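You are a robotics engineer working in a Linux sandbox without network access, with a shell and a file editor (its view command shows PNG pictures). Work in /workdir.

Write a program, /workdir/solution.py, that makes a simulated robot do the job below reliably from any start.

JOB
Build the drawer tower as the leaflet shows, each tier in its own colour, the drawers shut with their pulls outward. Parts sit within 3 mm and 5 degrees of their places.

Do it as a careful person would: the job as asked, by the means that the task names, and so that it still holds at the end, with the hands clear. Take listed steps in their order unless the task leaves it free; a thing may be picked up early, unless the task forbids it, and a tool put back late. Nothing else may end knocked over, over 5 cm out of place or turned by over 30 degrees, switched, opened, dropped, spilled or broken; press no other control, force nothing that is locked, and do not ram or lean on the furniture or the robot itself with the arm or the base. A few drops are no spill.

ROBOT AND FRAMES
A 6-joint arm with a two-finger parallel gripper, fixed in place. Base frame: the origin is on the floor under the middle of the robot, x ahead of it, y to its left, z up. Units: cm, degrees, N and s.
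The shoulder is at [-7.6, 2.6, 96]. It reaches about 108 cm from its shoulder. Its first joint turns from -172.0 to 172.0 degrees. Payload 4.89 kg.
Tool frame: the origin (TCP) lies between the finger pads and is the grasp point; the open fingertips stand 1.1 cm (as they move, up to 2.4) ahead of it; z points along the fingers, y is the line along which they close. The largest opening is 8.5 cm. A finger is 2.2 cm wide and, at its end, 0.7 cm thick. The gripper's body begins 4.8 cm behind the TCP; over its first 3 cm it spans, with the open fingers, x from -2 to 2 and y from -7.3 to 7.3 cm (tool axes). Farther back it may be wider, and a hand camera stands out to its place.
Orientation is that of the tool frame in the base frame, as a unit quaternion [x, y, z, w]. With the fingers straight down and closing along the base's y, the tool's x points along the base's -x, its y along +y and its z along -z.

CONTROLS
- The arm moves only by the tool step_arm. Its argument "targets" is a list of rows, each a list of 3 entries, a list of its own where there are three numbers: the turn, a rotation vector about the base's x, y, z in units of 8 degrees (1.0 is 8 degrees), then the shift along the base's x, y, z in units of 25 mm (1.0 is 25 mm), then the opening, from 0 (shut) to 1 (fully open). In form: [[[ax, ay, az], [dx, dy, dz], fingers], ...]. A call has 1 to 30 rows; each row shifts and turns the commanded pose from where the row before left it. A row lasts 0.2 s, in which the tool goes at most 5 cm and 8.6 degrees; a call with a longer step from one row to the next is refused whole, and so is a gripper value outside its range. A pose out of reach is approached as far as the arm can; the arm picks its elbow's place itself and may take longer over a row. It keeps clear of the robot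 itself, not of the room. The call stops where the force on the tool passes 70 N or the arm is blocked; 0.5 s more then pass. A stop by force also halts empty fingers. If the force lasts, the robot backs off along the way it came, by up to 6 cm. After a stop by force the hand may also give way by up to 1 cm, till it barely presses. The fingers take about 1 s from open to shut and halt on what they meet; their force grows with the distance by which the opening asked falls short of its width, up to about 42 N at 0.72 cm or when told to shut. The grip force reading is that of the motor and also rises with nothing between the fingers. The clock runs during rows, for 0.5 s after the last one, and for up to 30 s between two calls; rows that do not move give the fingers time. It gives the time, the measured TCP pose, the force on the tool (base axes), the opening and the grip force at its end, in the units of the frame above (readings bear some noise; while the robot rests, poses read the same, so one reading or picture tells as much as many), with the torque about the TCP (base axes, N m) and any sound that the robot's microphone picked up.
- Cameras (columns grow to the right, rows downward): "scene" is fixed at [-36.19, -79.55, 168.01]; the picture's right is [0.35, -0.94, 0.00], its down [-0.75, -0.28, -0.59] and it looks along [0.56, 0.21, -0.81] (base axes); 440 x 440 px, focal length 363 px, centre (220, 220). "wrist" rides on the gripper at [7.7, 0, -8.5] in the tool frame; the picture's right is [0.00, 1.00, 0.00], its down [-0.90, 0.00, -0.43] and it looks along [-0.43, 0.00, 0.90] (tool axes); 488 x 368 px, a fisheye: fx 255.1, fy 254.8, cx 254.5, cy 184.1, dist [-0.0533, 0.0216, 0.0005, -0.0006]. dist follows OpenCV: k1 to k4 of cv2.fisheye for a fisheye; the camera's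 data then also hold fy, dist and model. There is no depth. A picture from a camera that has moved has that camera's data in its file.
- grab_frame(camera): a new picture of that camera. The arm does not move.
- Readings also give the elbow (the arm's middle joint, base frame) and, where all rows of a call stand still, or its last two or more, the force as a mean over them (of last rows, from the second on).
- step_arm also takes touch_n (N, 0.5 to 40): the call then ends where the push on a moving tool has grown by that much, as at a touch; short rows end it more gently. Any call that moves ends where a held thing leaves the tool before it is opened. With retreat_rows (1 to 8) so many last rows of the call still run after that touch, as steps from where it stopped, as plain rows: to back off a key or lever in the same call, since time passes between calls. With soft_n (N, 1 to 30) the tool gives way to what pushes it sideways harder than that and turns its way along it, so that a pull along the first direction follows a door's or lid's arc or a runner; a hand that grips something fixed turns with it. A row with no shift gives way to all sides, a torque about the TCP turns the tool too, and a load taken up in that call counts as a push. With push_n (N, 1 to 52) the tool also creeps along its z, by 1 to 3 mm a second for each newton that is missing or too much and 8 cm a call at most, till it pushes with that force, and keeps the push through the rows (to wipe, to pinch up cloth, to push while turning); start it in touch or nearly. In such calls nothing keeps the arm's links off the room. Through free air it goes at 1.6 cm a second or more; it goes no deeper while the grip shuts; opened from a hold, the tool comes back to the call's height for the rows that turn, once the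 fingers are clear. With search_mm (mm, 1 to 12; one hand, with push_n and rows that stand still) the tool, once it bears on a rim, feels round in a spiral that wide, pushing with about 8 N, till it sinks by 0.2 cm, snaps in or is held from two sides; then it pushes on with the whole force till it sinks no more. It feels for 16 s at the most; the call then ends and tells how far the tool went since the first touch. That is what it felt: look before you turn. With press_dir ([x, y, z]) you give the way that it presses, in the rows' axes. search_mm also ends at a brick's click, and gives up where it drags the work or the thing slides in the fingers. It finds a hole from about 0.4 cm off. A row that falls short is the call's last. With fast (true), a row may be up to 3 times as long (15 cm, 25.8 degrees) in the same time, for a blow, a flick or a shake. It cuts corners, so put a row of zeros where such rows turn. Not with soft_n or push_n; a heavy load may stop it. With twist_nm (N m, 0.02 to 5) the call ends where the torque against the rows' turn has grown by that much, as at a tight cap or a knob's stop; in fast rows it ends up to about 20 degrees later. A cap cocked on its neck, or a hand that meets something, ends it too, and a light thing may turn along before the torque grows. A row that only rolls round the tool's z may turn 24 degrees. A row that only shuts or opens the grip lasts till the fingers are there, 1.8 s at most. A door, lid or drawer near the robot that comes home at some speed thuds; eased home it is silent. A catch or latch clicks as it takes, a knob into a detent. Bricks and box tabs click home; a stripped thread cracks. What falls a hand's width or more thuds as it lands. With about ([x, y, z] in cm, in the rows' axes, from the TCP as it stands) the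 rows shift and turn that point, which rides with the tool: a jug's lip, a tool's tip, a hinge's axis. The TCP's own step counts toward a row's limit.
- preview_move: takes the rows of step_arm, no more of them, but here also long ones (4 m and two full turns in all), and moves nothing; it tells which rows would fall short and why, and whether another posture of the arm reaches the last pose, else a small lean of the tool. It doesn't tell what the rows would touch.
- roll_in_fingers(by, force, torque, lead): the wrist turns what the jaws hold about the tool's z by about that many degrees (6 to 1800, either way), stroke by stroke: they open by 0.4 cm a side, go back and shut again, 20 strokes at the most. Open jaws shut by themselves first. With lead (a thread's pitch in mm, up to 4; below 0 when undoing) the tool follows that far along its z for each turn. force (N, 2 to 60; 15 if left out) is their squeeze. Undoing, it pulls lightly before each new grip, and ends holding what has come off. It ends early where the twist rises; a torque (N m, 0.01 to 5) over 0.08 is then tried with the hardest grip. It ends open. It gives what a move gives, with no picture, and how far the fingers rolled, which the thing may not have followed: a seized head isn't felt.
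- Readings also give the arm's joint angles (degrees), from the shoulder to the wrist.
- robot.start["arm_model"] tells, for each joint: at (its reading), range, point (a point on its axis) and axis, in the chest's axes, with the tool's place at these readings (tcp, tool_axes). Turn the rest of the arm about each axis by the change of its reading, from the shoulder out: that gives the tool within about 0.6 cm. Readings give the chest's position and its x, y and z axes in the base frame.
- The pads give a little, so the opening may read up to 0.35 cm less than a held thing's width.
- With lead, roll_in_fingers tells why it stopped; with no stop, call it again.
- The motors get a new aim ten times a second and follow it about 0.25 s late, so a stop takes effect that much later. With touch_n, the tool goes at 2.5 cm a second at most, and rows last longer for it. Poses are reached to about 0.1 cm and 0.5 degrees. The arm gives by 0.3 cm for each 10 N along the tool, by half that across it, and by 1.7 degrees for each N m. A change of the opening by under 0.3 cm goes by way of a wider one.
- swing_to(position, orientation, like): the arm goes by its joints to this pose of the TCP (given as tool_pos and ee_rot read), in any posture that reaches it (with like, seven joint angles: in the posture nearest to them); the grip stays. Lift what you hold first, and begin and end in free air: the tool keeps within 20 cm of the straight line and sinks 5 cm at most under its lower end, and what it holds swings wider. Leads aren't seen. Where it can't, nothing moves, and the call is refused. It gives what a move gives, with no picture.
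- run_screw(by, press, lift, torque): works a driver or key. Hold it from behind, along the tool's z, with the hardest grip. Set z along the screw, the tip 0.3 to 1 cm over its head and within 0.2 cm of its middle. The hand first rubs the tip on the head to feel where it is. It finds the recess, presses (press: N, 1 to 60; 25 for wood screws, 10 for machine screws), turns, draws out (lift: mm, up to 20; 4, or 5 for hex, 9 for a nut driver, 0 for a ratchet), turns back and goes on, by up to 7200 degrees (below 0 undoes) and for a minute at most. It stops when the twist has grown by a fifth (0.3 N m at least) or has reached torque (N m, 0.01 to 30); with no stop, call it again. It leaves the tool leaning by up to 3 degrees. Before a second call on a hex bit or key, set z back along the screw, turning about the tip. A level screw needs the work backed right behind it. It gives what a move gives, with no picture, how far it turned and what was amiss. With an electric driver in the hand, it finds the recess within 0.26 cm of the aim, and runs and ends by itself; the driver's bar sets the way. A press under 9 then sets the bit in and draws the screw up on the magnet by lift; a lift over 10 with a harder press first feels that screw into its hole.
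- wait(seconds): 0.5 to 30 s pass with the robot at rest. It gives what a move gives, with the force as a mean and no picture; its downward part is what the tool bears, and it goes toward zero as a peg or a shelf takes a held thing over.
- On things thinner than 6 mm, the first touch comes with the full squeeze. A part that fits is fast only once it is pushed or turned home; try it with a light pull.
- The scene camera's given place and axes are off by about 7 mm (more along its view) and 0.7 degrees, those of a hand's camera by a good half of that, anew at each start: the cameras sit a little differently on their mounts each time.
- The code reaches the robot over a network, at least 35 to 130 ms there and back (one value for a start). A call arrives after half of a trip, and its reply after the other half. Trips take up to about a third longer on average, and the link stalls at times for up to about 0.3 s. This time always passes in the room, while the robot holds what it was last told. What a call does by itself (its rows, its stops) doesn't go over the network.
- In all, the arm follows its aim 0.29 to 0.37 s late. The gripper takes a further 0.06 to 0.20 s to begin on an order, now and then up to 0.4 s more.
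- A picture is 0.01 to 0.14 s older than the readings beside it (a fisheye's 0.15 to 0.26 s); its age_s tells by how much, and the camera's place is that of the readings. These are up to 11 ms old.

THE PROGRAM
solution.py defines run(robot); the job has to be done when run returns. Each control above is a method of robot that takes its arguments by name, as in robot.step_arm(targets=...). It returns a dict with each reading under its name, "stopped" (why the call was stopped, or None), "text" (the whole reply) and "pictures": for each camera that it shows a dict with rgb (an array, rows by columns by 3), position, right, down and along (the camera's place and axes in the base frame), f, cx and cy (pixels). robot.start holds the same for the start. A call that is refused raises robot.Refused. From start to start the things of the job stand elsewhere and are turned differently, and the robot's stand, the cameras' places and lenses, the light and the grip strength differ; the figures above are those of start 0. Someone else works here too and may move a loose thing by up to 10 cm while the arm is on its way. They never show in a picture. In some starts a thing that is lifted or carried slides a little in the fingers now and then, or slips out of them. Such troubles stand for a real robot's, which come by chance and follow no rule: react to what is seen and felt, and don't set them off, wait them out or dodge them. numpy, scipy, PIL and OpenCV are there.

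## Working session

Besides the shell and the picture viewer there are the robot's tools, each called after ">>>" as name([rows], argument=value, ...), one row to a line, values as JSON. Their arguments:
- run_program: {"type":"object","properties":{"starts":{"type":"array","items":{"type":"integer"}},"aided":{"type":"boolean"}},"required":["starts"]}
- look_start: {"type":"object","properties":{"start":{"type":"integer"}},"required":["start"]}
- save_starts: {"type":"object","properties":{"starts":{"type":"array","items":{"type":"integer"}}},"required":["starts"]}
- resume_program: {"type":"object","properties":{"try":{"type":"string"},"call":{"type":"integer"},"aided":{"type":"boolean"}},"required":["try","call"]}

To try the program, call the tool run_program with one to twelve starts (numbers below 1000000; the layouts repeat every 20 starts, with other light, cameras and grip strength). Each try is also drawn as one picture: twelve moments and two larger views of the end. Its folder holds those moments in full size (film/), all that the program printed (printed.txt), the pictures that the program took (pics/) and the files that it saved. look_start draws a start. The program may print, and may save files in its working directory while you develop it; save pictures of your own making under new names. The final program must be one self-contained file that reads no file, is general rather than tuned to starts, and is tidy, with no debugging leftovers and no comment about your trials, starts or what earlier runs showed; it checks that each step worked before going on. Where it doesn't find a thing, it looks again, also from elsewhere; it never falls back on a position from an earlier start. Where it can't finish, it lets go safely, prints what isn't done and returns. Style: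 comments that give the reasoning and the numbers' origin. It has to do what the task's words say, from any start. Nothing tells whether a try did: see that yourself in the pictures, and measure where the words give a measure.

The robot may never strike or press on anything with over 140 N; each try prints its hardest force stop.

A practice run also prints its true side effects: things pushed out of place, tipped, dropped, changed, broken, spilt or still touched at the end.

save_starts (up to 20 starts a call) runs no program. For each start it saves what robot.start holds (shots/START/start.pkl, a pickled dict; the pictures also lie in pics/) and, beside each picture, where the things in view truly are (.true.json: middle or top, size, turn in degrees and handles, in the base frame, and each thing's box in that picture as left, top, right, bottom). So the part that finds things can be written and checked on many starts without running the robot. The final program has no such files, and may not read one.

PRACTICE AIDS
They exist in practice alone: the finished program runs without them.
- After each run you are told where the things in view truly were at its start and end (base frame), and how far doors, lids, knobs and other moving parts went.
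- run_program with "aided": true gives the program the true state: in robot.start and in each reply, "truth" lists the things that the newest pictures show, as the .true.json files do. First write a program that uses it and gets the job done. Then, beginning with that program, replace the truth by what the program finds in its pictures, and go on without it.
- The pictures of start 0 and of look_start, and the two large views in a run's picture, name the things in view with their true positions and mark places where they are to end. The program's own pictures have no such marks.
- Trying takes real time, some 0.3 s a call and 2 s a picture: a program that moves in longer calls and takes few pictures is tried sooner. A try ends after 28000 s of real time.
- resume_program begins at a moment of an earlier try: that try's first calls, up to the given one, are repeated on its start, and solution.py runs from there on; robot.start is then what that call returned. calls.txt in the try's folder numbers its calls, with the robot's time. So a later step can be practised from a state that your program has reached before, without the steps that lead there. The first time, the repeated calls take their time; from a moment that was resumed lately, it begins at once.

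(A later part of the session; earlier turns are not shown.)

```bash
cd /workdir && cat src/40_vision.py
```

```text
# ---------------------------------------------------------------------------
# Measuring: the models' edges are fitted to the edges in the hand camera's pictures.
# ---------------------------------------------------------------------------

class View:
    """One picture. `mount` is shared by all views of a camera: its error on its mount."""

    def __init__(self, picture, mount, tool=None, gap=WIDEST):
        self.lens, self.tool, self.mount = picture, tool, mount
        self.given = shift(*picture["position"])
        self.given[:3, :3] = Rotation.from_matrix(
            np.column_stack([picture["right"], picture["down"], picture["along"]])).as_matrix()
        rgb = picture["rgb"].astype(np.float32)
        self.image = cv2.GaussianBlur(rgb * (0.8 / np.percentile(rgb.max(2), 90)), (0, 0), 0.6)
        self.hand = np.vstack([finger_boxes(gap), PALM]) + [[[-0.12], [0.12]]]
        self.nudge = np.eye(4)      # this picture's own small error of pose

    @property
    def camera(self):
        return self.given @ self.mount @ self.nudge

    def pixels(self, local):
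        """Pinhole or fisheye projection of points in the camera's frame."""
        lens = self.lens
        if "dist" not in lens:
            return local[:, :2] / local[:, 2:].clip(1e-6) * lens["f"] + [lens["cx"], lens["cy"]]
        off = np.hypot(local[:, 0], local[:, 1]) + 1e-9
        angle = np.arctan2(off, local[:, 2])
        scale = angle * np.polyval([*lens["dist"][::-1], 1], angle ** 2) / off
        return local[:, :2] * scale[:, None] * [lens["f"], lens["fy"]] + [lens["cx"], lens["cy"]]

    def uncovered(self):
        """1 for the pixels that the hand leaves free."""
        free = np.ones(self.image.shape[:2], np.float32)
        if self.tool is not None:
            for low, high in self.hand:
                corners = carry(inverse(self.given) @ self.tool, list(itertools.product(*zip(low, high))))
                if corners[:, 2].min() > 1:
                    cv2.fillConvexPoly(free, cv2.convexHull(self.pixels(corners).astype(np.int32)), 0)
            free[-45:] = 0      # the palm, too near for its corners to give its outline
        return cv2.erode(free, np.ones((15, 15)))

    def project(self, points):
        """Pixels of base-frame points, and which lie in the picture, clear of its black rim."""
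        local = carry(inverse(self.camera), points)
        uv = self.pixels(local)
        inside = ((uv > 5) & (uv < np.array(self.image.shape[1::-1]) - 6)).all(1)
        return uv, inside & (local[:, 2] > 0.6 * np.linalg.norm(local, axis=1))

    def visible(self, points, parts):
        """Which points are in the picture and hidden by neither the hand nor one of the parts."""
        seen, eye = self.project(points)[1], self.camera[:3, 3]
        solids = [] if self.tool is None else [(self.tool, self.hand)]
        if seen.any():
            middle = points[seen].mean(0)
            spread, ray = np.linalg.norm(points[seen] - middle, axis=1).max(), middle - eye
            for part in parts:
                share = np.clip((part.middle - eye) @ ray / (ray @ ray), 0, 1)
                if length(eye + share * ray - part.middle) < spread + part.shape.radius:
                    solids.append((part.pose, part.shape.boxes))
        for pose, boxes in solids:
            back = inverse(pose)
            seen[seen] = ~ray_blocked(carry(back, eye), carry(back, points[seen]), boxes)
        return seen

    def colours(self, uv):
        uv = uv.astype(np.float32)
        return cv2.remap(self.image, uv[..., 0], uv[..., 1], cv2.INTER_CUBIC, borderMode=cv2.BORDER_REPLICATE)


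class Edges:
    """The edge points of some parts that one view should show."""

    CLEAR = 0.07    # a change of colour per pixel from which on an edge counts in full

    def __init__(self, view, parts, others):
        self.view, self.parts, self.picked = view, parts, []
        for part in parts:
            shape = part.shape
            # Farther than 20 cm, every second point will do.
            every = 1 if length(part.middle - view.camera[:3, 3]) < 20 else 2
            index = np.arange(0, len(shape.points), every)
            points = carry(part.pose, shape.points[index] + 0.012 * shape.outward[index])
            keep = view.visible(points, [*parts, *others])
            if part.kind == "divider":      # the holder hides its lower half
                keep &= points[:, 2] > TABLE + 2.6
            self.picked.append(index[keep])
        self.count = sum(map(len, self.picked))
        if self.count:
            self.place()
            self._weigh()

    def gather(self, value):
        return np.concatenate([value(part)[index] for part, index in zip(self.parts, self.picked)])

    def place(self):
        """Where the points fall now, and how many pixels they move across their edge per cm."""
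        self.points = self.gather(lambda p: carry(p.pose, p.shape.points))
        along = self.gather(lambda p: p.shape.along @ p.pose[:3, :3].T)
        camera = self.view.camera
        local = carry(inverse(camera), self.points)
        self.uv = self.view.pixels(local)
        slope = np.stack([self.view.pixels(local + 1e-3 * camera[a, :3]) - self.uv for a in range(3)], 2) * 1e3
        tangent = np.einsum("nij,nj->ni", slope, along)
        self.stretch = np.linalg.norm(tangent, axis=1) + 1e-9
        self.tangent = tangent / self.stretch[:, None]
        self.normal = self.tangent[:, ::-1] * [-1, 1]
        self.gain = np.einsum("ni,nij->nj", self.normal, slope)

    def _weigh(self):
        """Inner edges are faint, edges seen end-on say little, and close pairs blur into one."""
        self.weight = np.where(self.gather(lambda p: p.shape.outer), 1, 0.3)
        self.weight *= np.minimum(1, self.stretch / np.linalg.norm(self.gain, axis=1).clip(1e-6) * 1.3)
        line = self.gather(lambda p: p.shape.line + 1e5 * self.parts.index(p))
        a, b = cKDTree(self.uv).query_pairs(4.5, output_type="ndarray").T
        close = ((line[a] != line[b]) & (np.abs((self.tangent[a] * self.tangent[b]).sum(1)) > 0.85)
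                 & (np.abs(((self.uv[a] - self.uv[b]) * self.normal[a]).sum(1)) < 2.4))
        self.crowded = np.isin(np.arange(self.count), np.r_[a[close], b[close]])
        self.best = self.weight * np.where(self.crowded, 0.15, 1) / 0.4 ** 2     # a good point is within 0.4 px

    def jacobian(self, frame):
        """Pixels across the edge per cm and degree of a twist in `frame`."""
        R = frame[:3, :3]
        return np.c_[self.gain @ R, np.radians(np.cross(self.points - frame[:3, 3], self.gain) @ R)]

    def profiles(self, reach):
        """The change of colour across each edge point, every half pixel up to `reach` pixels away."""
        steps = np.arange(-2 * reach - 1, 2 * reach + 2) / 2
        lines = self.uv[:, None] + self.normal[:, None] * steps[:, None]
        colour = sum(self.view.colours(lines + side * self.tangent[:, None]) for side in (-1.2, 0, 1.2)) / 3
        return np.linalg.norm(colour[:, 2:] - colour[:, :-2], axis=2)

    def match(self, reach):
        """For each point: the way to the likeliest edge in the picture, and how clear that is (0 to 1)."""
        change = self.profiles(reach + 1)
        steps = np.arange(1, change.shape[1] - 1) / 2 - reach - 1
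        inner = change[:, 1:-1]
        score = ((inner >= change[:, :-2]) & (inner > change[:, 2:])) * np.sqrt(inner) * np.exp(-(steps / reach) ** 2 * 1.4)
        best, rows = score.argmax(1), np.arange(self.count)
        before, peak, after = (change[rows, best + i] for i in range(3))
        way = steps[best] + 0.25 * (before - after) / np.minimum(before - 2 * peak + after, -1e-9)
        return way, np.minimum(1, peak / self.CLEAR) * (score.max(1) > 0)

    def residuals(self, reach):
        """Ways to the edges with their least-squares weights."""
        way, clear = self.match(reach)
        robust = np.clip(1 - (way / (0.8 * reach)) ** 2, 0, 1) ** 2
        return way, self.best * clear ** 2 * robust


def edges_of(parts, views, others):
    return [edges for edges in (Edges(view, parts, others) for view in views) if edges.count >= 8]


def move(parts, frame, six):
    """Move the parts as one by a twist in `frame`; returns the frame moved along."""
    moved = frame @ twist(six)
    for part in parts:
        part.pose = moved @ inverse(frame) @ part.pose
    return moved


def scan(parts, views, others, frame, spans):
    """Try all twists on a grid within `spans` and take the one that puts most points on edges.

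    Thin walls have edges a few pixels apart, between which a plain fit would get caught.
    """
    found = edges_of(parts, views, others)
    if not found:
        return frame
    slopes = np.vstack([edges.jacobian(frame) for edges in found])
    reach = int(min(45, np.percentile(np.abs(slopes) @ spans, 80))) + 2
    change = np.vstack([edges.profiles(reach) for edges in found])
    weight = np.concatenate([edges.weight * np.where(edges.crowded, 0.5, 1) * edges.gather(lambda p: p.shape.rarity)
                             for edges in found])
    gain = change / (change + Edges.CLEAR) * weight[:, None]
    every = len(gain) // 500 + 1
    gain, slopes = np.pad(gain[::every], ((0, 0), (1, 1))), slopes[::every]
    # One step of the grid moves the points by about 1.2 px, or more if the grid would be too large.
    steps = spans * np.sqrt((slopes ** 2).mean(0)) / 1.2
    while np.prod(2 * np.ceil(steps) + 1) > 20000:
        steps *= 0.9
    grid = np.stack(np.meshgrid(*[np.linspace(-s, s, 2 * int(np.ceil(n)) + 1) for s, n in zip(spans, steps)]), -1)
    grid = grid.reshape(-1, 6).astype(np.float32)
    scores = np.zeros(len(grid))
    for row, slope in zip(gain, slopes.astype(np.float32)):
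        scores += row[np.clip((2 * (grid @ slope + reach) + 1.5).astype(int), 0, len(row) - 1)]
    scores *= 1 - 0.03 * (np.abs(grid) / np.maximum(spans, 1e-6)).max(1)    # in doubt, stay near
    return move(parts, frame, grid[scores.argmax()].astype(float))


def fit(parts, views, others, frame, sigmas, spans=None, reaches=(4, 3, 2, 2)):
    """Move the parts as one onto their edges. `sigmas` tell how far each twist in `frame` may be off."""
    prior, stiffness = frame, 1 / np.array(sigmas, float) ** 2
    if spans is not None:
        frame = scan(parts, views, others, frame, np.array(spans, float))
    found = edges_of(parts, views, others)
    for reach in reaches:
        # Points share their errors in runs along an edge, so they count a fifth each.
        normal, right = np.diag(stiffness), -stiffness * untwist(inverse(prior) @ frame)
        for edges in found:
            edges.place()
            slopes, (way, weight) = edges.jacobian(frame), edges.residuals(reach)
            normal += 0.2 * slopes.T @ (slopes * weight[:, None])
            right += 0.2 * slopes.T @ (weight * way)
        frame = move(parts, frame, np.linalg.solve(normal, right))
    return np.sqrt(np.diag(np.linalg.inv(normal)))


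def tally(parts, views, others):
    """How much of the parts' edges the pictures show within a pixel of its place, and how much they should."""
    hit = total = 0
    for edges in edges_of(parts, views, others):
        way, clear = edges.match(2)
        near = np.abs(way) < np.where(edges.crowded, 1.5, 1.0)
        weight = edges.weight * edges.gather(lambda p: p.shape.rarity)
        hit += (weight * near * np.clip(2.5 * clear - 0.35, 0, 1)).sum()
        total += weight.sum()
    return hit, total


def support(parts, views, others):
    hit, total = tally(parts, views, others)
    return hit / (total + 0.5)


def track(parts, views, others):
    """Fit standing parts that should not have moved, but may have been nudged; returns their support.

    A view that shows little of them can be fitted in many ways. So they are held near their known place,
    unless a search finds a clearly other and clearly better one.
    """
    frame = parts[0].pose
    same, moved = ([part.at(part.pose) for part in parts] for _ in range(2))
    fit(same, views, others, frame, (0.1, 0.1, 1e-3, 1e-3, 1e-3, 0.4), reaches=(3, 2, 2))
    fit(moved, views, others, frame, (0.5, 0.5, 1e-3, 1e-3, 1e-3, 3), (0.6, 0.6, 0, 0, 0, 3))
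    scores = support(same, views, others), support(moved, views, others)
    change = untwist(inverse(same[0].pose) @ moved[0].pose)
    clear = (np.abs(change) > (0.12, 0.12, 0.2, 1.2, 1.2, 1.2)).any() and scores[1] > scores[0] + 0.06
    log("  track", views[0].id, parts[0], np.round(scores, 2), untwist(inverse(frame) @ same[0].pose)[[0, 1, 5]], "MOVED" if clear else "", change[[0, 1, 5]])
    for part, fitted in zip(parts, moved if clear else same):
        part.pose = fitted.pose
    return scores[int(clear)]


def track_held(part, view, others, pads):
    """Fit a part in the fingers; `pads` is the tool's pose moved to their middle. Returns its support.

    It can only slide down, pivot if it is held off balance and, if it is a plate that has slid, droop.
    """
    frame = pads.copy()
    frame[:3, 2] = part.pose[:3, 2]
    frame[:3, 0] = np.cross(frame[:3, 1], frame[:3, 2])
    frame[:3, 1] = np.cross(frame[:3, 2], frame[:3, 0])
    frame[:3, :3] /= np.linalg.norm(frame[:3, :3], axis=0)
    lever = carry(inverse(frame), part.middle)
    swing, droop = 2.5 * lever[0], -5 * np.sign(lever[1]) * (part.kind in ("base", "deck"))
    steady = part.at(part.pose)
    fit([steady], [view], others, frame, (0.07, 0.08, 0.03, 0.4, 0.2, 0.4), reaches=(3, 2, 2))
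    trials = [(support([steady], [view], others), steady)]
    for slide, pivot in itertools.product((0.2, 0.8, 1.4, 2.0), (0, 1, 2) if abs(swing) > 2 else (0,)):
        there = frame @ shift(z=-slide) @ turn(droop * (slide > 1), pivot * swing)
        trial = part.at(there @ inverse(frame) @ part.pose)
        loose = 0.6 + abs(droop) * (slide > 1), 1 + abs(swing) / 2
        fit([trial], [view], others, there, (0.06 + abs(swing) / 50, 0.08 + loose[0] / 30, 0.4, *loose, 0.5),
            (abs(swing) / 40, 0, 0.35, loose[0] - 0.6, loose[1], 0))
        trials.append((support([trial], [view], others), trial))
    best = max(trials[1:], key=lambda pair: pair[0])
    change = untwist(inverse(frame) @ best[1].pose @ inverse(steady.pose) @ frame)
    moved = (np.abs(change) > (0.15, 0.15, 0.15, 1.2, 1.0, 1.2)).any() and best[0] > trials[0][0] + 0.04
    log("  held", view.id, part, round(trials[0][0], 2), round(best[0], 2), "MOVED" if moved else "", change)
    score, fitted = best if moved else trials[0]
    part.pose = fitted.pose
    return score


def colour_masks(rgb):
    """Which of the kit's colours each pixel has; wide enough for any of the cameras' casts."""
    r, g, b = np.moveaxis(np.asarray(rgb, np.float32) + 0.02, -1, 0)
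    most, least = np.maximum(np.maximum(r, g), b), np.minimum(np.minimum(r, g), b)
    return {"pink": (r > 1.3 * g) & (b > 1.05 * g) & (r > b),
            "blue": (b > 1.4 * r) & (g > 1.1 * r) & (b > g),
            "yellow": (g > 1.6 * b) & (r > 0.95 * g) & (r < 1.45 * g),
            "white": (most < 1.35 * least) & (most > 0.2),
            "bright": (most < 1.35 * least) * np.clip((most - 0.45) / 0.15, 0, 1)}


def colour_share(part, views, others):
    """The share of the part's visible surface that has its colour."""
    spots, hits = carry(part.pose, part.shape.spots), [False]
    if part.kind == "divider":
        spots = spots[spots[:, 2] > TABLE + 2.6]
    for view in views:
        seen = spots[view.visible(spots, [part, *others])]
        if len(seen):
            hits += list(colour_masks(view.colours(view.project(seen)[0][None]))[part.colour][0])
    return np.mean(hits)


def resting_frame(part):
    """Level axes at the part's middle, with y along the part's own."""
    along = part.pose[:3, 1 if abs(part.pose[2, 1]) < 0.7 else 2]
    return shift(*part.middle) @ turn(z=np.degrees(np.arctan2(-along[0], along[1])))


def calibrate(parts, views, reaches, height_sigma):
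    """Fit the camera's mounting error together with the resting parts' places, over many views."""
    mount, size = views[0].mount, 6 + 6 * (len(parts) + len(views))
    # The mount is off by some 4 mm and 0.4 degrees, a reading by 0.3 mm and 0.06 degrees.
    stiffness = 1 / np.r_[[0.5] * 3, [0.6] * 3, [5, 5, height_sigma, 1e-3, 1e-3, 20] * len(parts),
                          ([0.03] * 3 + [0.06] * 3) * len(views)] ** 2
    for reach in reaches:
        now = np.r_[untwist(mount), np.zeros(6 * len(parts)), *[untwist(view.nudge) for view in views]]
        normal, right = np.diag(stiffness), -stiffness * now
        for i, part in enumerate(parts):
            for edges in edges_of([part], views, [p for p in parts if p is not part]):
                way, weight = edges.residuals(reach)
                if weight.sum() < 0.2 * edges.best.sum():       # the part was moved before or since this view
                    continue
                of_camera = -edges.jacobian(edges.view.camera)
                slopes = np.c_[of_camera, edges.jacobian(resting_frame(part)), of_camera]
                index = (6 * np.array([0, 1 + i, 1 + len(parts) + views.index(edges.view)])[:, None] + range(6)).ravel()
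                normal[np.ix_(index, index)] += 0.2 * slopes.T @ (slopes * weight[:, None])
                right[index] += 0.2 * slopes.T @ (weight * way)
        step = np.linalg.solve(normal, right).reshape(size // 6, 6)
        mount[:] = mount @ twist(step[0])
        for part, six in zip(parts, step[1:]):
            move([part], resting_frame(part), six)
        for view, six in zip(views, step[1 + len(parts):]):
            view.nudge = view.nudge @ twist(six)
```

```bash
cd /workdir && cat src/50_finding.py src/55_paths.py src/60_arm.py
```

```text
# ---------------------------------------------------------------------------
# Finding: pictures are laid flat onto level planes, where templates are slid over them.
# ---------------------------------------------------------------------------

class Chart:
    """Maps of colours and of edges, for any height, averaged over the views."""

    DIRECTIONS = 12

    def __init__(self, views, spots, margin, cell, hiders=()):
        """It covers the spots and `margin` around them. What the `hiders` hide is left out."""
        self.views, self.cell, self.hiders, self.layers = views, cell, hiders, {}
        spots = np.atleast_2d(spots)[:, :2]
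        axes = [np.arange(a - margin, b + margin, cell) for a, b in zip(spots.min(0), spots.max(0))]
        self.xy = np.stack(np.meshgrid(*axes, indexing="ij"), -1)
        self.free = [view.uncovered() for view in views]

    def layer(self, z):
        """Keys are the colours' names, the numbers of the edges' directions, and "seen"."""
        if z not in self.layers:
            size, sums = self.xy.shape[:2], collections.defaultdict(float)
            points = np.c_[self.xy.reshape(-1, 2), np.full(np.prod(size), z)]
            for view, free in zip(self.views, self.free):
                uv, inside = view.project(points)
                for part in self.hiders:
                    back, outline = inverse(part.pose), part.shape.outline + [[-0.4], [0.4]]
                    inside &= ~ray_blocked(carry(back, view.camera[:3, 3]), carry(back, points), outline)
                uv = uv.reshape(*size, 2).astype(np.float32)
                seen = inside.reshape(size) * cv2.remap(free, uv, None, cv2.INTER_NEAREST)
                # A view counts less the farther off and the more aslant it is.
                rays = points - view.camera[:3, 3]
                weight = (seen * (30 * rays[:, 2] / (rays ** 2).sum(1)).reshape(size) ** 4).astype(np.float32)
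                if weight.any():
                    sums["seen"] += weight
                    for key, value in self.features(view.colours(uv)):
                        sums[key] += weight * value
            total = sums.pop("seen", np.zeros(size, np.float32))
            self.layers[z] = collections.defaultdict(lambda: 0 * total, seen=total)
            self.layers[z].update({key: value / (total + 1e-6) for key, value in sums.items()})
        return self.layers[z]

    def features(self, flat):
        for colour, mask in colour_masks(flat).items():
            yield colour, cv2.blur(mask.astype(np.float32), (3, 3))
        gx, gy = (cv2.Sobel(flat, -1, *order, scale=1 / 8) for order in ((0, 1), (1, 0)))
        cosine, sine = (cv2.GaussianBlur(part.sum(2), (0, 0), 0.8) for part in (gx * gx - gy * gy, 2 * gx * gy))
        for i in range(self.DIRECTIONS):
            angle = 2 * np.pi * i / self.DIRECTIONS
            across = np.maximum(0, -float(np.cos(angle)) * cosine - float(np.sin(angle)) * sine)
            strength = across / (across + 0.02 ** 2)
            # Only edges within some 20 degrees of this direction count.
            yield i, strength * (across / (np.hypot(cosine, sine) + 1e-9)) ** 2

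    def places(self, template, yaws, count):
        """The best places (score, pose) for a template of rows (x, y, z, colour or direction, weight)."""
        xy = np.array([row[:2] for row in template])
        margin = int(np.linalg.norm(xy, axis=1).max() / self.cell) + 2
        padded, size, peaks = {}, self.xy.shape[:2], []
        for yaw in yaws:
            score = np.zeros(size, np.float32)
            offsets = np.round(xy @ turn(z=yaw)[:2, :2].T / self.cell).astype(int) + margin
            for (i, j), (_, _, z, feature, weight) in zip(offsets, template):
                if not isinstance(feature, str):
                    feature = round((feature + yaw) * self.DIRECTIONS / 180) % self.DIRECTIONS
                key = round(z), feature, weight
                if key not in padded:
                    padded[key] = np.pad(np.float32(weight) * self.layer(round(z))[feature], margin)
                score += padded[key][i:i + size[0], j:j + size[1]]
            cells = np.argwhere((score == cv2.dilate(score, np.ones((7, 7)))) & (score > 0.6 * score.max()))
            peaks += [(score[i, j], *self.xy[i, j], yaw) for i, j in cells]
        best = []
        for score, x, y, yaw in sorted(peaks, reverse=True):
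            if all(np.hypot(x - b[1], y - b[2]) > 1.6 or abs(wrap(yaw - b[3])) > 25 for b in best):
                best.append((score, x, y, yaw))
                if len(best) == count:
                    break
        return [(score, shift(x, y) @ turn(z=yaw)) for score, x, y, yaw in best]


# The leaflet is an A3 sheet that leans back by 30 degrees. These are its coloured pictures and
# some blank spots, in cm to the right of and up from the middle of its lower edge.
LEAFLET_MARKS = {
    "blue": [(10, 4.5), (14.5, 3), (9, 7), (-4, 6), (-16, 4.7), (-8, 14), (8, 13.5), (16, 13.5), (0, 13.3)],
    "pink": [(14.2, 6.2), (-4, 2.3), (-2.8, 7.7), (-13, 8.5), (-16, 1.8), (-16, 11), (-8, 11), (0, 11), (8, 11),
             (16, 11), (-16, 21), (-8, 20.3), (0, 20.5), (8, 20), (16.5, 19.8)],
    "white": [(3, 5), (-9.5, 5), (18.5, 4), (12, 28.5), (-12, 2), (4, 12), (-4, 13), (12, 12), (-4, 19), (4, 19)]}


def find_leaflet(views, hub):
    """The leaflet, or None unless at least half of its marks are seen."""
    template = [(a, b * 0.5, TABLE + b * 0.866, colour, 1 / 34)
                for colour, marks in LEAFLET_MARKS.items() for a, b in marks]
    chart = Chart(views, hub, 130, 0.8)
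    share, pose = chart.places(template, range(-180, 180, 3), 1)[0]
    return Part("leaflet", "white", shift(z=TABLE) @ pose @ turn(x=-30)) if share > 0.5 else None


def resting(kind, attitude):
    """The pose of a part in this attitude, with its middle over the origin, between table and tray."""
    shape = SHAPES[kind]
    middle, lowest = carry(attitude, shape.middle), carry(attitude, shape.corners)[:, 2].min()
    return shift(-middle[0], -middle[1], TABLE + TRAY / 2 - lowest) @ attitude


def template_of(part):
    """The level edges and the coloured spots that the part shows from above."""
    shape, rows = part.shape, []
    eye = carry(inverse(part.pose), part.middle + [0, 0, 200])
    points, along = carry(part.pose, shape.points), shape.along @ part.pose[:3, :3].T
    keep = (shape.outer & (np.abs(along[:, 2]) < 0.1) & (shape.outward @ part.pose[2, :3] > 0)
            & ~ray_blocked(eye, shape.points + 0.02 * shape.outward, shape.boxes))
    for point, way in zip(points[keep], along[keep]):
        if all(length(point - row[:3]) > 0.9 for row in rows):
            rows.append((*point, np.degrees(np.arctan2(way[1], way[0]))))
    spots = carry(part.pose, shape.spots[~ray_blocked(eye, shape.spots, shape.boxes)])
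    colour = part.colour
    if colour == "white":       # in shade it is as grey as the trays, so only faces in full light count
        spots, colour = spots[box_distance(carry(inverse(part.pose), spots - [0, 0, 0.04]), shape.boxes) < 0], "bright"
    spots = spots[spots[:, 2] > TABLE + 0.45]
    spots = spots[::len(spots) // 24 + 1]
    # The few edges across a long part tell more than the many along it.
    counts = collections.Counter(round(row[3]) % 180 for row in rows)
    weights = np.array([counts[round(row[3]) % 180] ** -0.6 for row in rows])
    return ([(*row, 0.6 * weight / weights.sum()) for row, weight in zip(rows, weights)]
            + [(*spot, colour, 0.4 / len(spots)) for spot in spots])


def clash(a, b, slack):
    """Would the two parts reach into each other's outlines by more than `slack`, or be one and the same?"""
    return length(a.middle - b.middle) < 1.5 or any(
        (box_distance(carry(inverse(q.pose) @ p.pose, p.shape.balls[:, :3]), q.shape.outline) - p.shape.balls[:, 3]).min() < -slack
        for p, q in ((a, b), (b, a)))


def shown(part, view, others=()):
    """The share of the part that the view should show."""
    return view.visible(carry(part.pose, part.shape.balls[::3, :3]), others).mean()


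def nearest_views(part, views, count):
    """The views that show most of the part, and largest."""
    return sorted(views, key=lambda view: shown(part, view) / length(part.middle - view.camera[:3, 3]))[-count:]


def underside(part):
    """Height of the surface on which the part stands."""
    return carry(part.pose, part.shape.corners)[:, 2].min() - {"base": FEET, "side": 0.1}.get(part.kind, 0)


def in_rack(part):
    return part.kind in RACKED and tilt_of(part.pose) < 3 and abs(underside(part) - TABLE - TRAY) < 0.2


def levelled(part, level=None):
    """The part's pose with its underside at this level, or else on the table or a tray, whichever is nearer."""
    height = underside(part) - TABLE
    return shift(z=(TRAY * (height > TRAY / 2) if level is None else level) - height) @ part.pose


BORNE_OUT = 0.62    # parts in their true places score 0.75 to 0.98


def judge(part, views, others):
    """How well the pictures bear out the part in its place, from 0 to 1."""
    return support([part], views, others) * min(1, colour_share(part, views, others) / 0.7)


def face_about(part, views, others):
    """Only a pull or a low wall tells front from back, so weigh both ways, over all views so far."""
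    if part.kind not in ALIKE:
        twin = part.at(part.pose @ turn(z=180))
        # An edge that is seen speaks for a pose about as much as a missing one against it.
        part.facing += np.subtract(tally([part], views, others), tally([twin], views, others)) @ [1, -0.45]
        if part.facing < 0:
            part.pose, part.facing = twin.pose, -part.facing


def likely_places(kind, colour, chart, attitudes=(np.eye(4),)):
    """Poses at which the chart looks like such a part, best first."""
    guesses, turns = [], 360 // len(ALIKE.get(kind, [0]))
    for attitude in attitudes:
        model = Part(kind, colour, resting(kind, attitude))
        yaws = range(0, 360 if tilt_of(attitude) else turns, 5)
        guesses += [(score, pose @ model.pose) for score, pose in chart.places(template_of(model), yaws, 40)]
    return [pose for _, pose in sorted(guesses, key=lambda guess: -guess[0])]


def settled(guess, views, others):
    """The guess fitted to the views, on the table or on a tray, whichever they bear out better."""
    racked = guess.kind in RACKED and tilt_of(guess.pose) < 20      # the racks stand on a tray
    tries = [guess.at(levelled(guess, level)) for level in ((TRAY,) if racked else (0, TRAY))]
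    for part in tries:      # the chart may take a thin part's lower edge for its upper one
        fit([part], views, others, resting_frame(part), (1, 1, 0.02, 1e-3, 1e-3, 6),
            (1.3 if racked else 0.7, 0.7, 0, 0, 0, 4), (3, 2, 2))
    return max(tries, key=lambda part: support([part], views, others))


def confirm(kind, colour, count, poses, views, others):
    """Fit the first few guesses that lie clear of the `others`; returns up to `count` true parts."""
    guesses = (Part(kind, colour, pose) for pose in poses)
    guesses = (part for part in guesses if not any(clash(part, other, 0.6) for other in others))
    scored, found = [], []
    for guess in itertools.islice(guesses, 3 + 3 * count):
        near = nearest_views(guess, views, 4)
        part = settled(guess, near, others)
        if judge(part, near, others) > 0.4:     # from nearer by, a second fit may get it right
            part = max(part, settled(part, near, others), key=lambda part: support([part], near, others))
            face_about(part, nearest_views(part, views, 6), others)
            scored.append((judge(part, near, others), part))
    for score, part in sorted(scored, key=lambda pair: -pair[0]):
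        if score > BORNE_OUT and len(found) < count and not any(clash(part, other, 0.3) for other in found + others):
            found.append(part)
    return found


def bare_spots(views, around, reach, things, vacated):
    """A measure for points: how far inside the bare table they lie, or inside a `vacated` part's place."""
    chart = Chart(views, around, reach, 0.5, things)
    layer, size = chart.layer(TABLE), chart.xy.shape[:2]

    def distance(part):
        cells = np.dstack([chart.xy, np.full(size, part.middle[2])]).reshape(-1, 3)
        return box_distance(carry(inverse(part.pose), cells), part.shape.outline).reshape(size)

    shaded = np.min([distance(part) for part in things], 0) < 4       # shadows have edges too
    plain = np.max([layer[i] for i in range(chart.DIRECTIONS)], 0) < 0.5
    bare = np.where(shaded, layer["bright"] > 0.7, (layer["bright"] > 0.85) & plain)
    for part in vacated:
        on_table = underside(part) < TABLE + TRAY / 2       # on a tray, its rim may be hidden right behind the part
        bare |= distance(part) < (np.where(layer["seen"] > 0, 1.5, 3) if on_table else 0.5)
    bare = np.pad(cv2.morphologyEx(bare.astype(np.uint8), cv2.MORPH_CLOSE, np.ones((2, 2)))[1:-1, 1:-1], 1)
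    inside = cv2.distanceTransform(bare, cv2.DIST_L2, 5) * chart.cell

    def depth(points):
        index = np.round((points[..., :2] - chart.xy[0, 0]) / chart.cell).astype(int).clip(0, np.array(size) - 1)
        return inside[index[..., 0], index[..., 1]]
    return depth


# ---------------------------------------------------------------------------
# Keeping clear.
# ---------------------------------------------------------------------------

def clearance(balls, parts, enough=3.0):
    """The least distance of the balls from the parts, told exactly only below `enough`."""
    least = enough
    low, high = (balls[:, :3] - balls[:, 3:]).min(0), (balls[:, :3] + balls[:, 3:]).max(0)
    for part in parts:
        corners = carry(part.pose, part.shape.corners)
        if max((corners.min(0) - high).max(), (low - corners.max(0)).max()) > least:
            continue
        local = carry(inverse(part.pose), balls[:, :3])
        near = box_distance(local, part.shape.outline) - balls[:, 3] < least
        if near.any():
            least = min(least, (box_distance(local[near], part.shape.boxes) - balls[near, 3]).min())
    return least


class Paths:
    """Plans the hand's ways among the things that are known to stand on the table."""

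    SHELF = 133.0       # a wall shelf with a lamp hangs over the table's back, from 133.5 up ...
    SHELF_FROM = 70.0   # ... and from 71 cm off the robot's hub on
    CRUISE = TABLE + 7.5    # clear of any loose part, wherever it may have been put

    def __init__(self, kinematics):
        self.kinematics = kinematics

    def room(self, tool, gap, things, load=None, joints=None, enough=3.0):
        """How far the arm, the hand and its load (balls in the tool frame) stay from everything."""
        joints = self.kinematics.joints(tool) if joints is None else joints
        if joints is None:
            return -np.inf
        links = self.kinematics.link_balls(joints)
        outward = np.linalg.norm(links[:, :2] - self.kinematics.hub[:2], axis=1)
        shelf = (np.maximum(self.SHELF_FROM - outward, self.SHELF - links[:, 2]) - links[:, 3]).min()
        hand = carry_balls(tool, hand_balls(round(gap, 1)))
        least = min(enough, shelf, (hand[:, 2] - hand[:, 3]).min() - TABLE, (links[:, 2] - links[:, 3]).min() - TABLE - 6)
        least = clearance(hand, things, clearance(links, things, least))
        return least if load is None else clearance(carry_balls(tool, load), things, least)

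    def lowest(self, tool, gap, load):
        balls = carry_balls(tool, np.vstack([hand_balls(round(gap, 1)), np.zeros((0, 4)) if load is None else load]))
        return (balls[:, 2] - balls[:, 3]).min()

    def straight(self, begin, end, stride=1.5):
        count = int(length(between(begin, end)[:3]) / stride) + 1
        return [blend(begin, end, (i + 1) / count) for i in range(count)]

    def legs(self, begin, joints, end, gap, things, load=None):
        """Up, across by the joints, and down: the lowest such way that is clear. None if there is none.

        Far out the arm is stretched or under the shelf, so there it also draws back as it rises.
        """
        def clear(poses, margin):
            return all(self.room(pose, gap, things, load, enough=margin) >= margin for pose in poses)

        def exits(pose, known=None):
            margin = min(0.5, self.room(pose, gap, things, load, known) - 0.1)
            inward = -turn(z=self.kinematics.polar(pose[:3, 3])[1])[:3, 0]
            for rise, back in itertools.product((0, 2, 4, 7, 10, 14, 19, -9), (0, 8, 18)):
                top = shift(*(inward * back + [0, 0, rise])) @ pose
                q = known if known is not None and rise + back == 0 else self.kinematics.joints(top)
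                if q is not None and self.lowest(top, gap, load) >= self.CRUISE and self.room(top, gap, things, load, q, 1.0) >= 1.0:
                    line = self.straight(pose, top) if rise + back else []
                    if clear(line, margin):
                        yield abs(rise) + 1.5 * back, line, q

        pairs = sorted(itertools.product(exits(begin, joints), list(exits(end))), key=lambda p: p[0][0] + p[1][0])
        for (_, up, first), (_, down, last) in pairs:
            # At arm's length, a degree of the first joints is about 1.5 cm; the last one moves little.
            count = int((np.abs(last - first) * [1, 1, 1, 0.4, 0.4, 0.25]).max() / 1.2) + 2
            shares = np.linspace(0, 1, count + 1)[1:]
            path = [first + (last - first) * share for share in shares]
            # The arm lags and sways in mid-way, so it gets more room there.
            margins = np.minimum(2.0, 0.9 + 0.4 * count * np.minimum(shares, 1 - shares))
            order = np.argsort(np.arange(count) % 5, kind="stable")
            if all(self.room(self.kinematics.tool(path[i]), gap, things, load, path[i], margins[i]) >= margins[i]
                   for i in order):
                across = [self.kinematics.tool(q) for q in path]
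                return [leg for leg in (up, across, [*down[-2::-1], end] if down else []) if leg]
        return None
# ---------------------------------------------------------------------------
# Moving the arm.
# ---------------------------------------------------------------------------

class Arm:
    """Keeps the commanded pose (the rows are relative to it) and the last readings."""

    def __init__(self, robot):
        self.robot, self.kinematics, self.mount = robot, Kinematics(robot.start), np.eye(4)
        self.opening, self.offset = min(WIDEST, robot.start["finger_gap"]), np.zeros(3)
        self.holding = 0.0      # the width of what the fingers hold
        self.read(robot.start)
        self.aim = self.pose

    def read(self, reply):
        self.reply, self.gap = reply, reply["finger_gap"]
        self.stopped = reply["stopped"] or ("is out of reach" if "out of reach" in reply["text"] else None)
        self.pose = shift(*(reply["tool_pos"] + self.offset))
        self.pose[:3, :3] = Rotation.from_quat(reply["ee_rot"]).as_matrix()
        self.joints = np.delete(reply["joint angles"], 2)
        self.force = np.array(reply.get("mean force") or reply["force"])
        if self.stopped:
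            self.aim = self.pose
        log("  SOUND", reply["sound"]) if reply.get("sound") else None
        if self.holding and (self.gap < self.holding / 2 or "left the tool" in (self.stopped or "")):
            self.holding = 0.0
            log("  LOST", self.pose[:3, 3], self.gap, self.stopped)
            raise Trouble("a part slipped out of the fingers")

    def follow(self, poses, rest=0, **options):
        """One row to each pose, then `rest` rows standing still. False if the touch asked for ended them."""
        poses = [*poses, *[poses[-1] if poses else self.aim] * rest]
        for first in range(0, len(poses), 30):
            rows = []
            for pose in poses[first:first + 30]:
                step, self.aim = between(self.aim, pose), pose
                rows.append([list(step[3:] / 8), list(step[:3] / 2.5), self.opening / WIDEST])
            self.read(self.robot.step_arm(targets=rows, **options))
            if self.stopped and "as much as was asked" not in self.stopped:
                raise Trouble(f"the arm {self.stopped}")
            if self.stopped:
                return False
        return True

    def line(self, goal, stride=3.0, rest=0, **options):
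        """Straight to the goal, `stride` cm a row at most."""
        step = between(self.aim, goal)
        count = max(1, int(np.ceil(max(length(step[:3]) / stride, length(step[3:]) / 7))))
        return self.follow([blend(self.aim, goal, (i + 1) / count) for i in range(count)], rest, **options)

    def along(self, legs, rest=0):
        """Follow legs of closely spaced poses, speeding up and slowing down gently on each."""
        rows = [self.aim]
        for leg in legs:
            path = [rows[-1], *leg]
            steps = np.array([between(a, b) for a, b in zip(path, path[1:])])
            cost = np.maximum(np.linalg.norm(steps[:, :3], axis=1) / 4.2, np.linalg.norm(steps[:, 3:], axis=1) / 7.5)
            marks = np.r_[0, np.cumsum(cost + 1e-9)]
            pace = np.r_[0.3, 0.7, np.ones(max(0, int(np.ceil(marks[-1] - 2)))), 0.7, 0.3]
            index = np.interp(np.cumsum(pace) / pace.sum() * marks[-1], marks, range(len(path)))
            low = np.minimum(index.astype(int), len(path) - 2)
            rows += [blend(path[i], path[i + 1], at - i) for i, at in zip(low, index)]
        return self.follow(rows[1:], rest)

    def settle(self, goal, within=0.05, upright=0.25):
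        """The joints stick and slip by about 1 mm, so correct by the readings until the tool is there."""
        for _ in range(6):
            error = between(self.pose, goal)
            if length(error[:2]) < within and abs(error[2]) < upright and length(error[3:]) < 0.3:
                return
            self.line(nudged(self.aim, 0.8 * error), rest=1)

    def set_fingers(self, gap):
        self.opening, self.holding = float(np.clip(gap, 0, WIDEST)), 0.0
        self.follow([], 1)

    def look(self):
        picture = self.robot.grab_frame(camera="wrist")["pictures"]["wrist"]
        return View(picture, self.mount, self.pose, self.gap)

    def agree_with_camera(self, views):
        """The tool's readings are some 0.4 mm off the camera's; views with different headings tell how."""
        slopes = np.vstack([np.c_[view.tool[:2, :3], np.eye(2)] for view in views])
        gaps = np.concatenate([view.given[:2, 3] - view.tool[:2, 3] for view in views])
        self.offset[:2] = np.linalg.lstsq(slopes, gaps, rcond=None)[0][3:].clip(-0.15, 0.15)

    def overview(self):
        return View(self.robot.grab_frame(camera="scene")["pictures"]["scene"], np.eye(4))

    def unfold(self, bearing):
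        """If the arm starts bent over backward, bring it in short swings into the posture of Kinematics.

        First the upper arm is raised with the hand hanging down, so that the hand stays high and near.
        """
        if self.joints[1] > -45:
            return
        goal = self.kinematics.joints(shift(*self.kinematics.spot(50, bearing, 106)) @ pointing(bearing))
        begin, raised = self.joints, np.r_[self.joints[0], -30, self.joints[2], self.joints[2] - 30, self.joints[4:]]
        turned = np.r_[goal[0], raised[1:4], goal[4:]]
        for q in [*np.linspace(begin, raised, 4)[1:], *np.linspace(raised, turned, 5)[1:], *np.linspace(turned, goal, 3)[1:]]:
            pose = self.kinematics.tool(q)
            try:
                self.read(self.robot.swing_to(position=list(pose[:3, 3]), like=list(np.insert(q, 2, 0)),
                                              orientation=list(Rotation.from_matrix(pose[:3, :3]).as_quat())))
                self.aim = self.pose
            except self.robot.Refused:
                continue        # the next pose may be within a swing's limits
```

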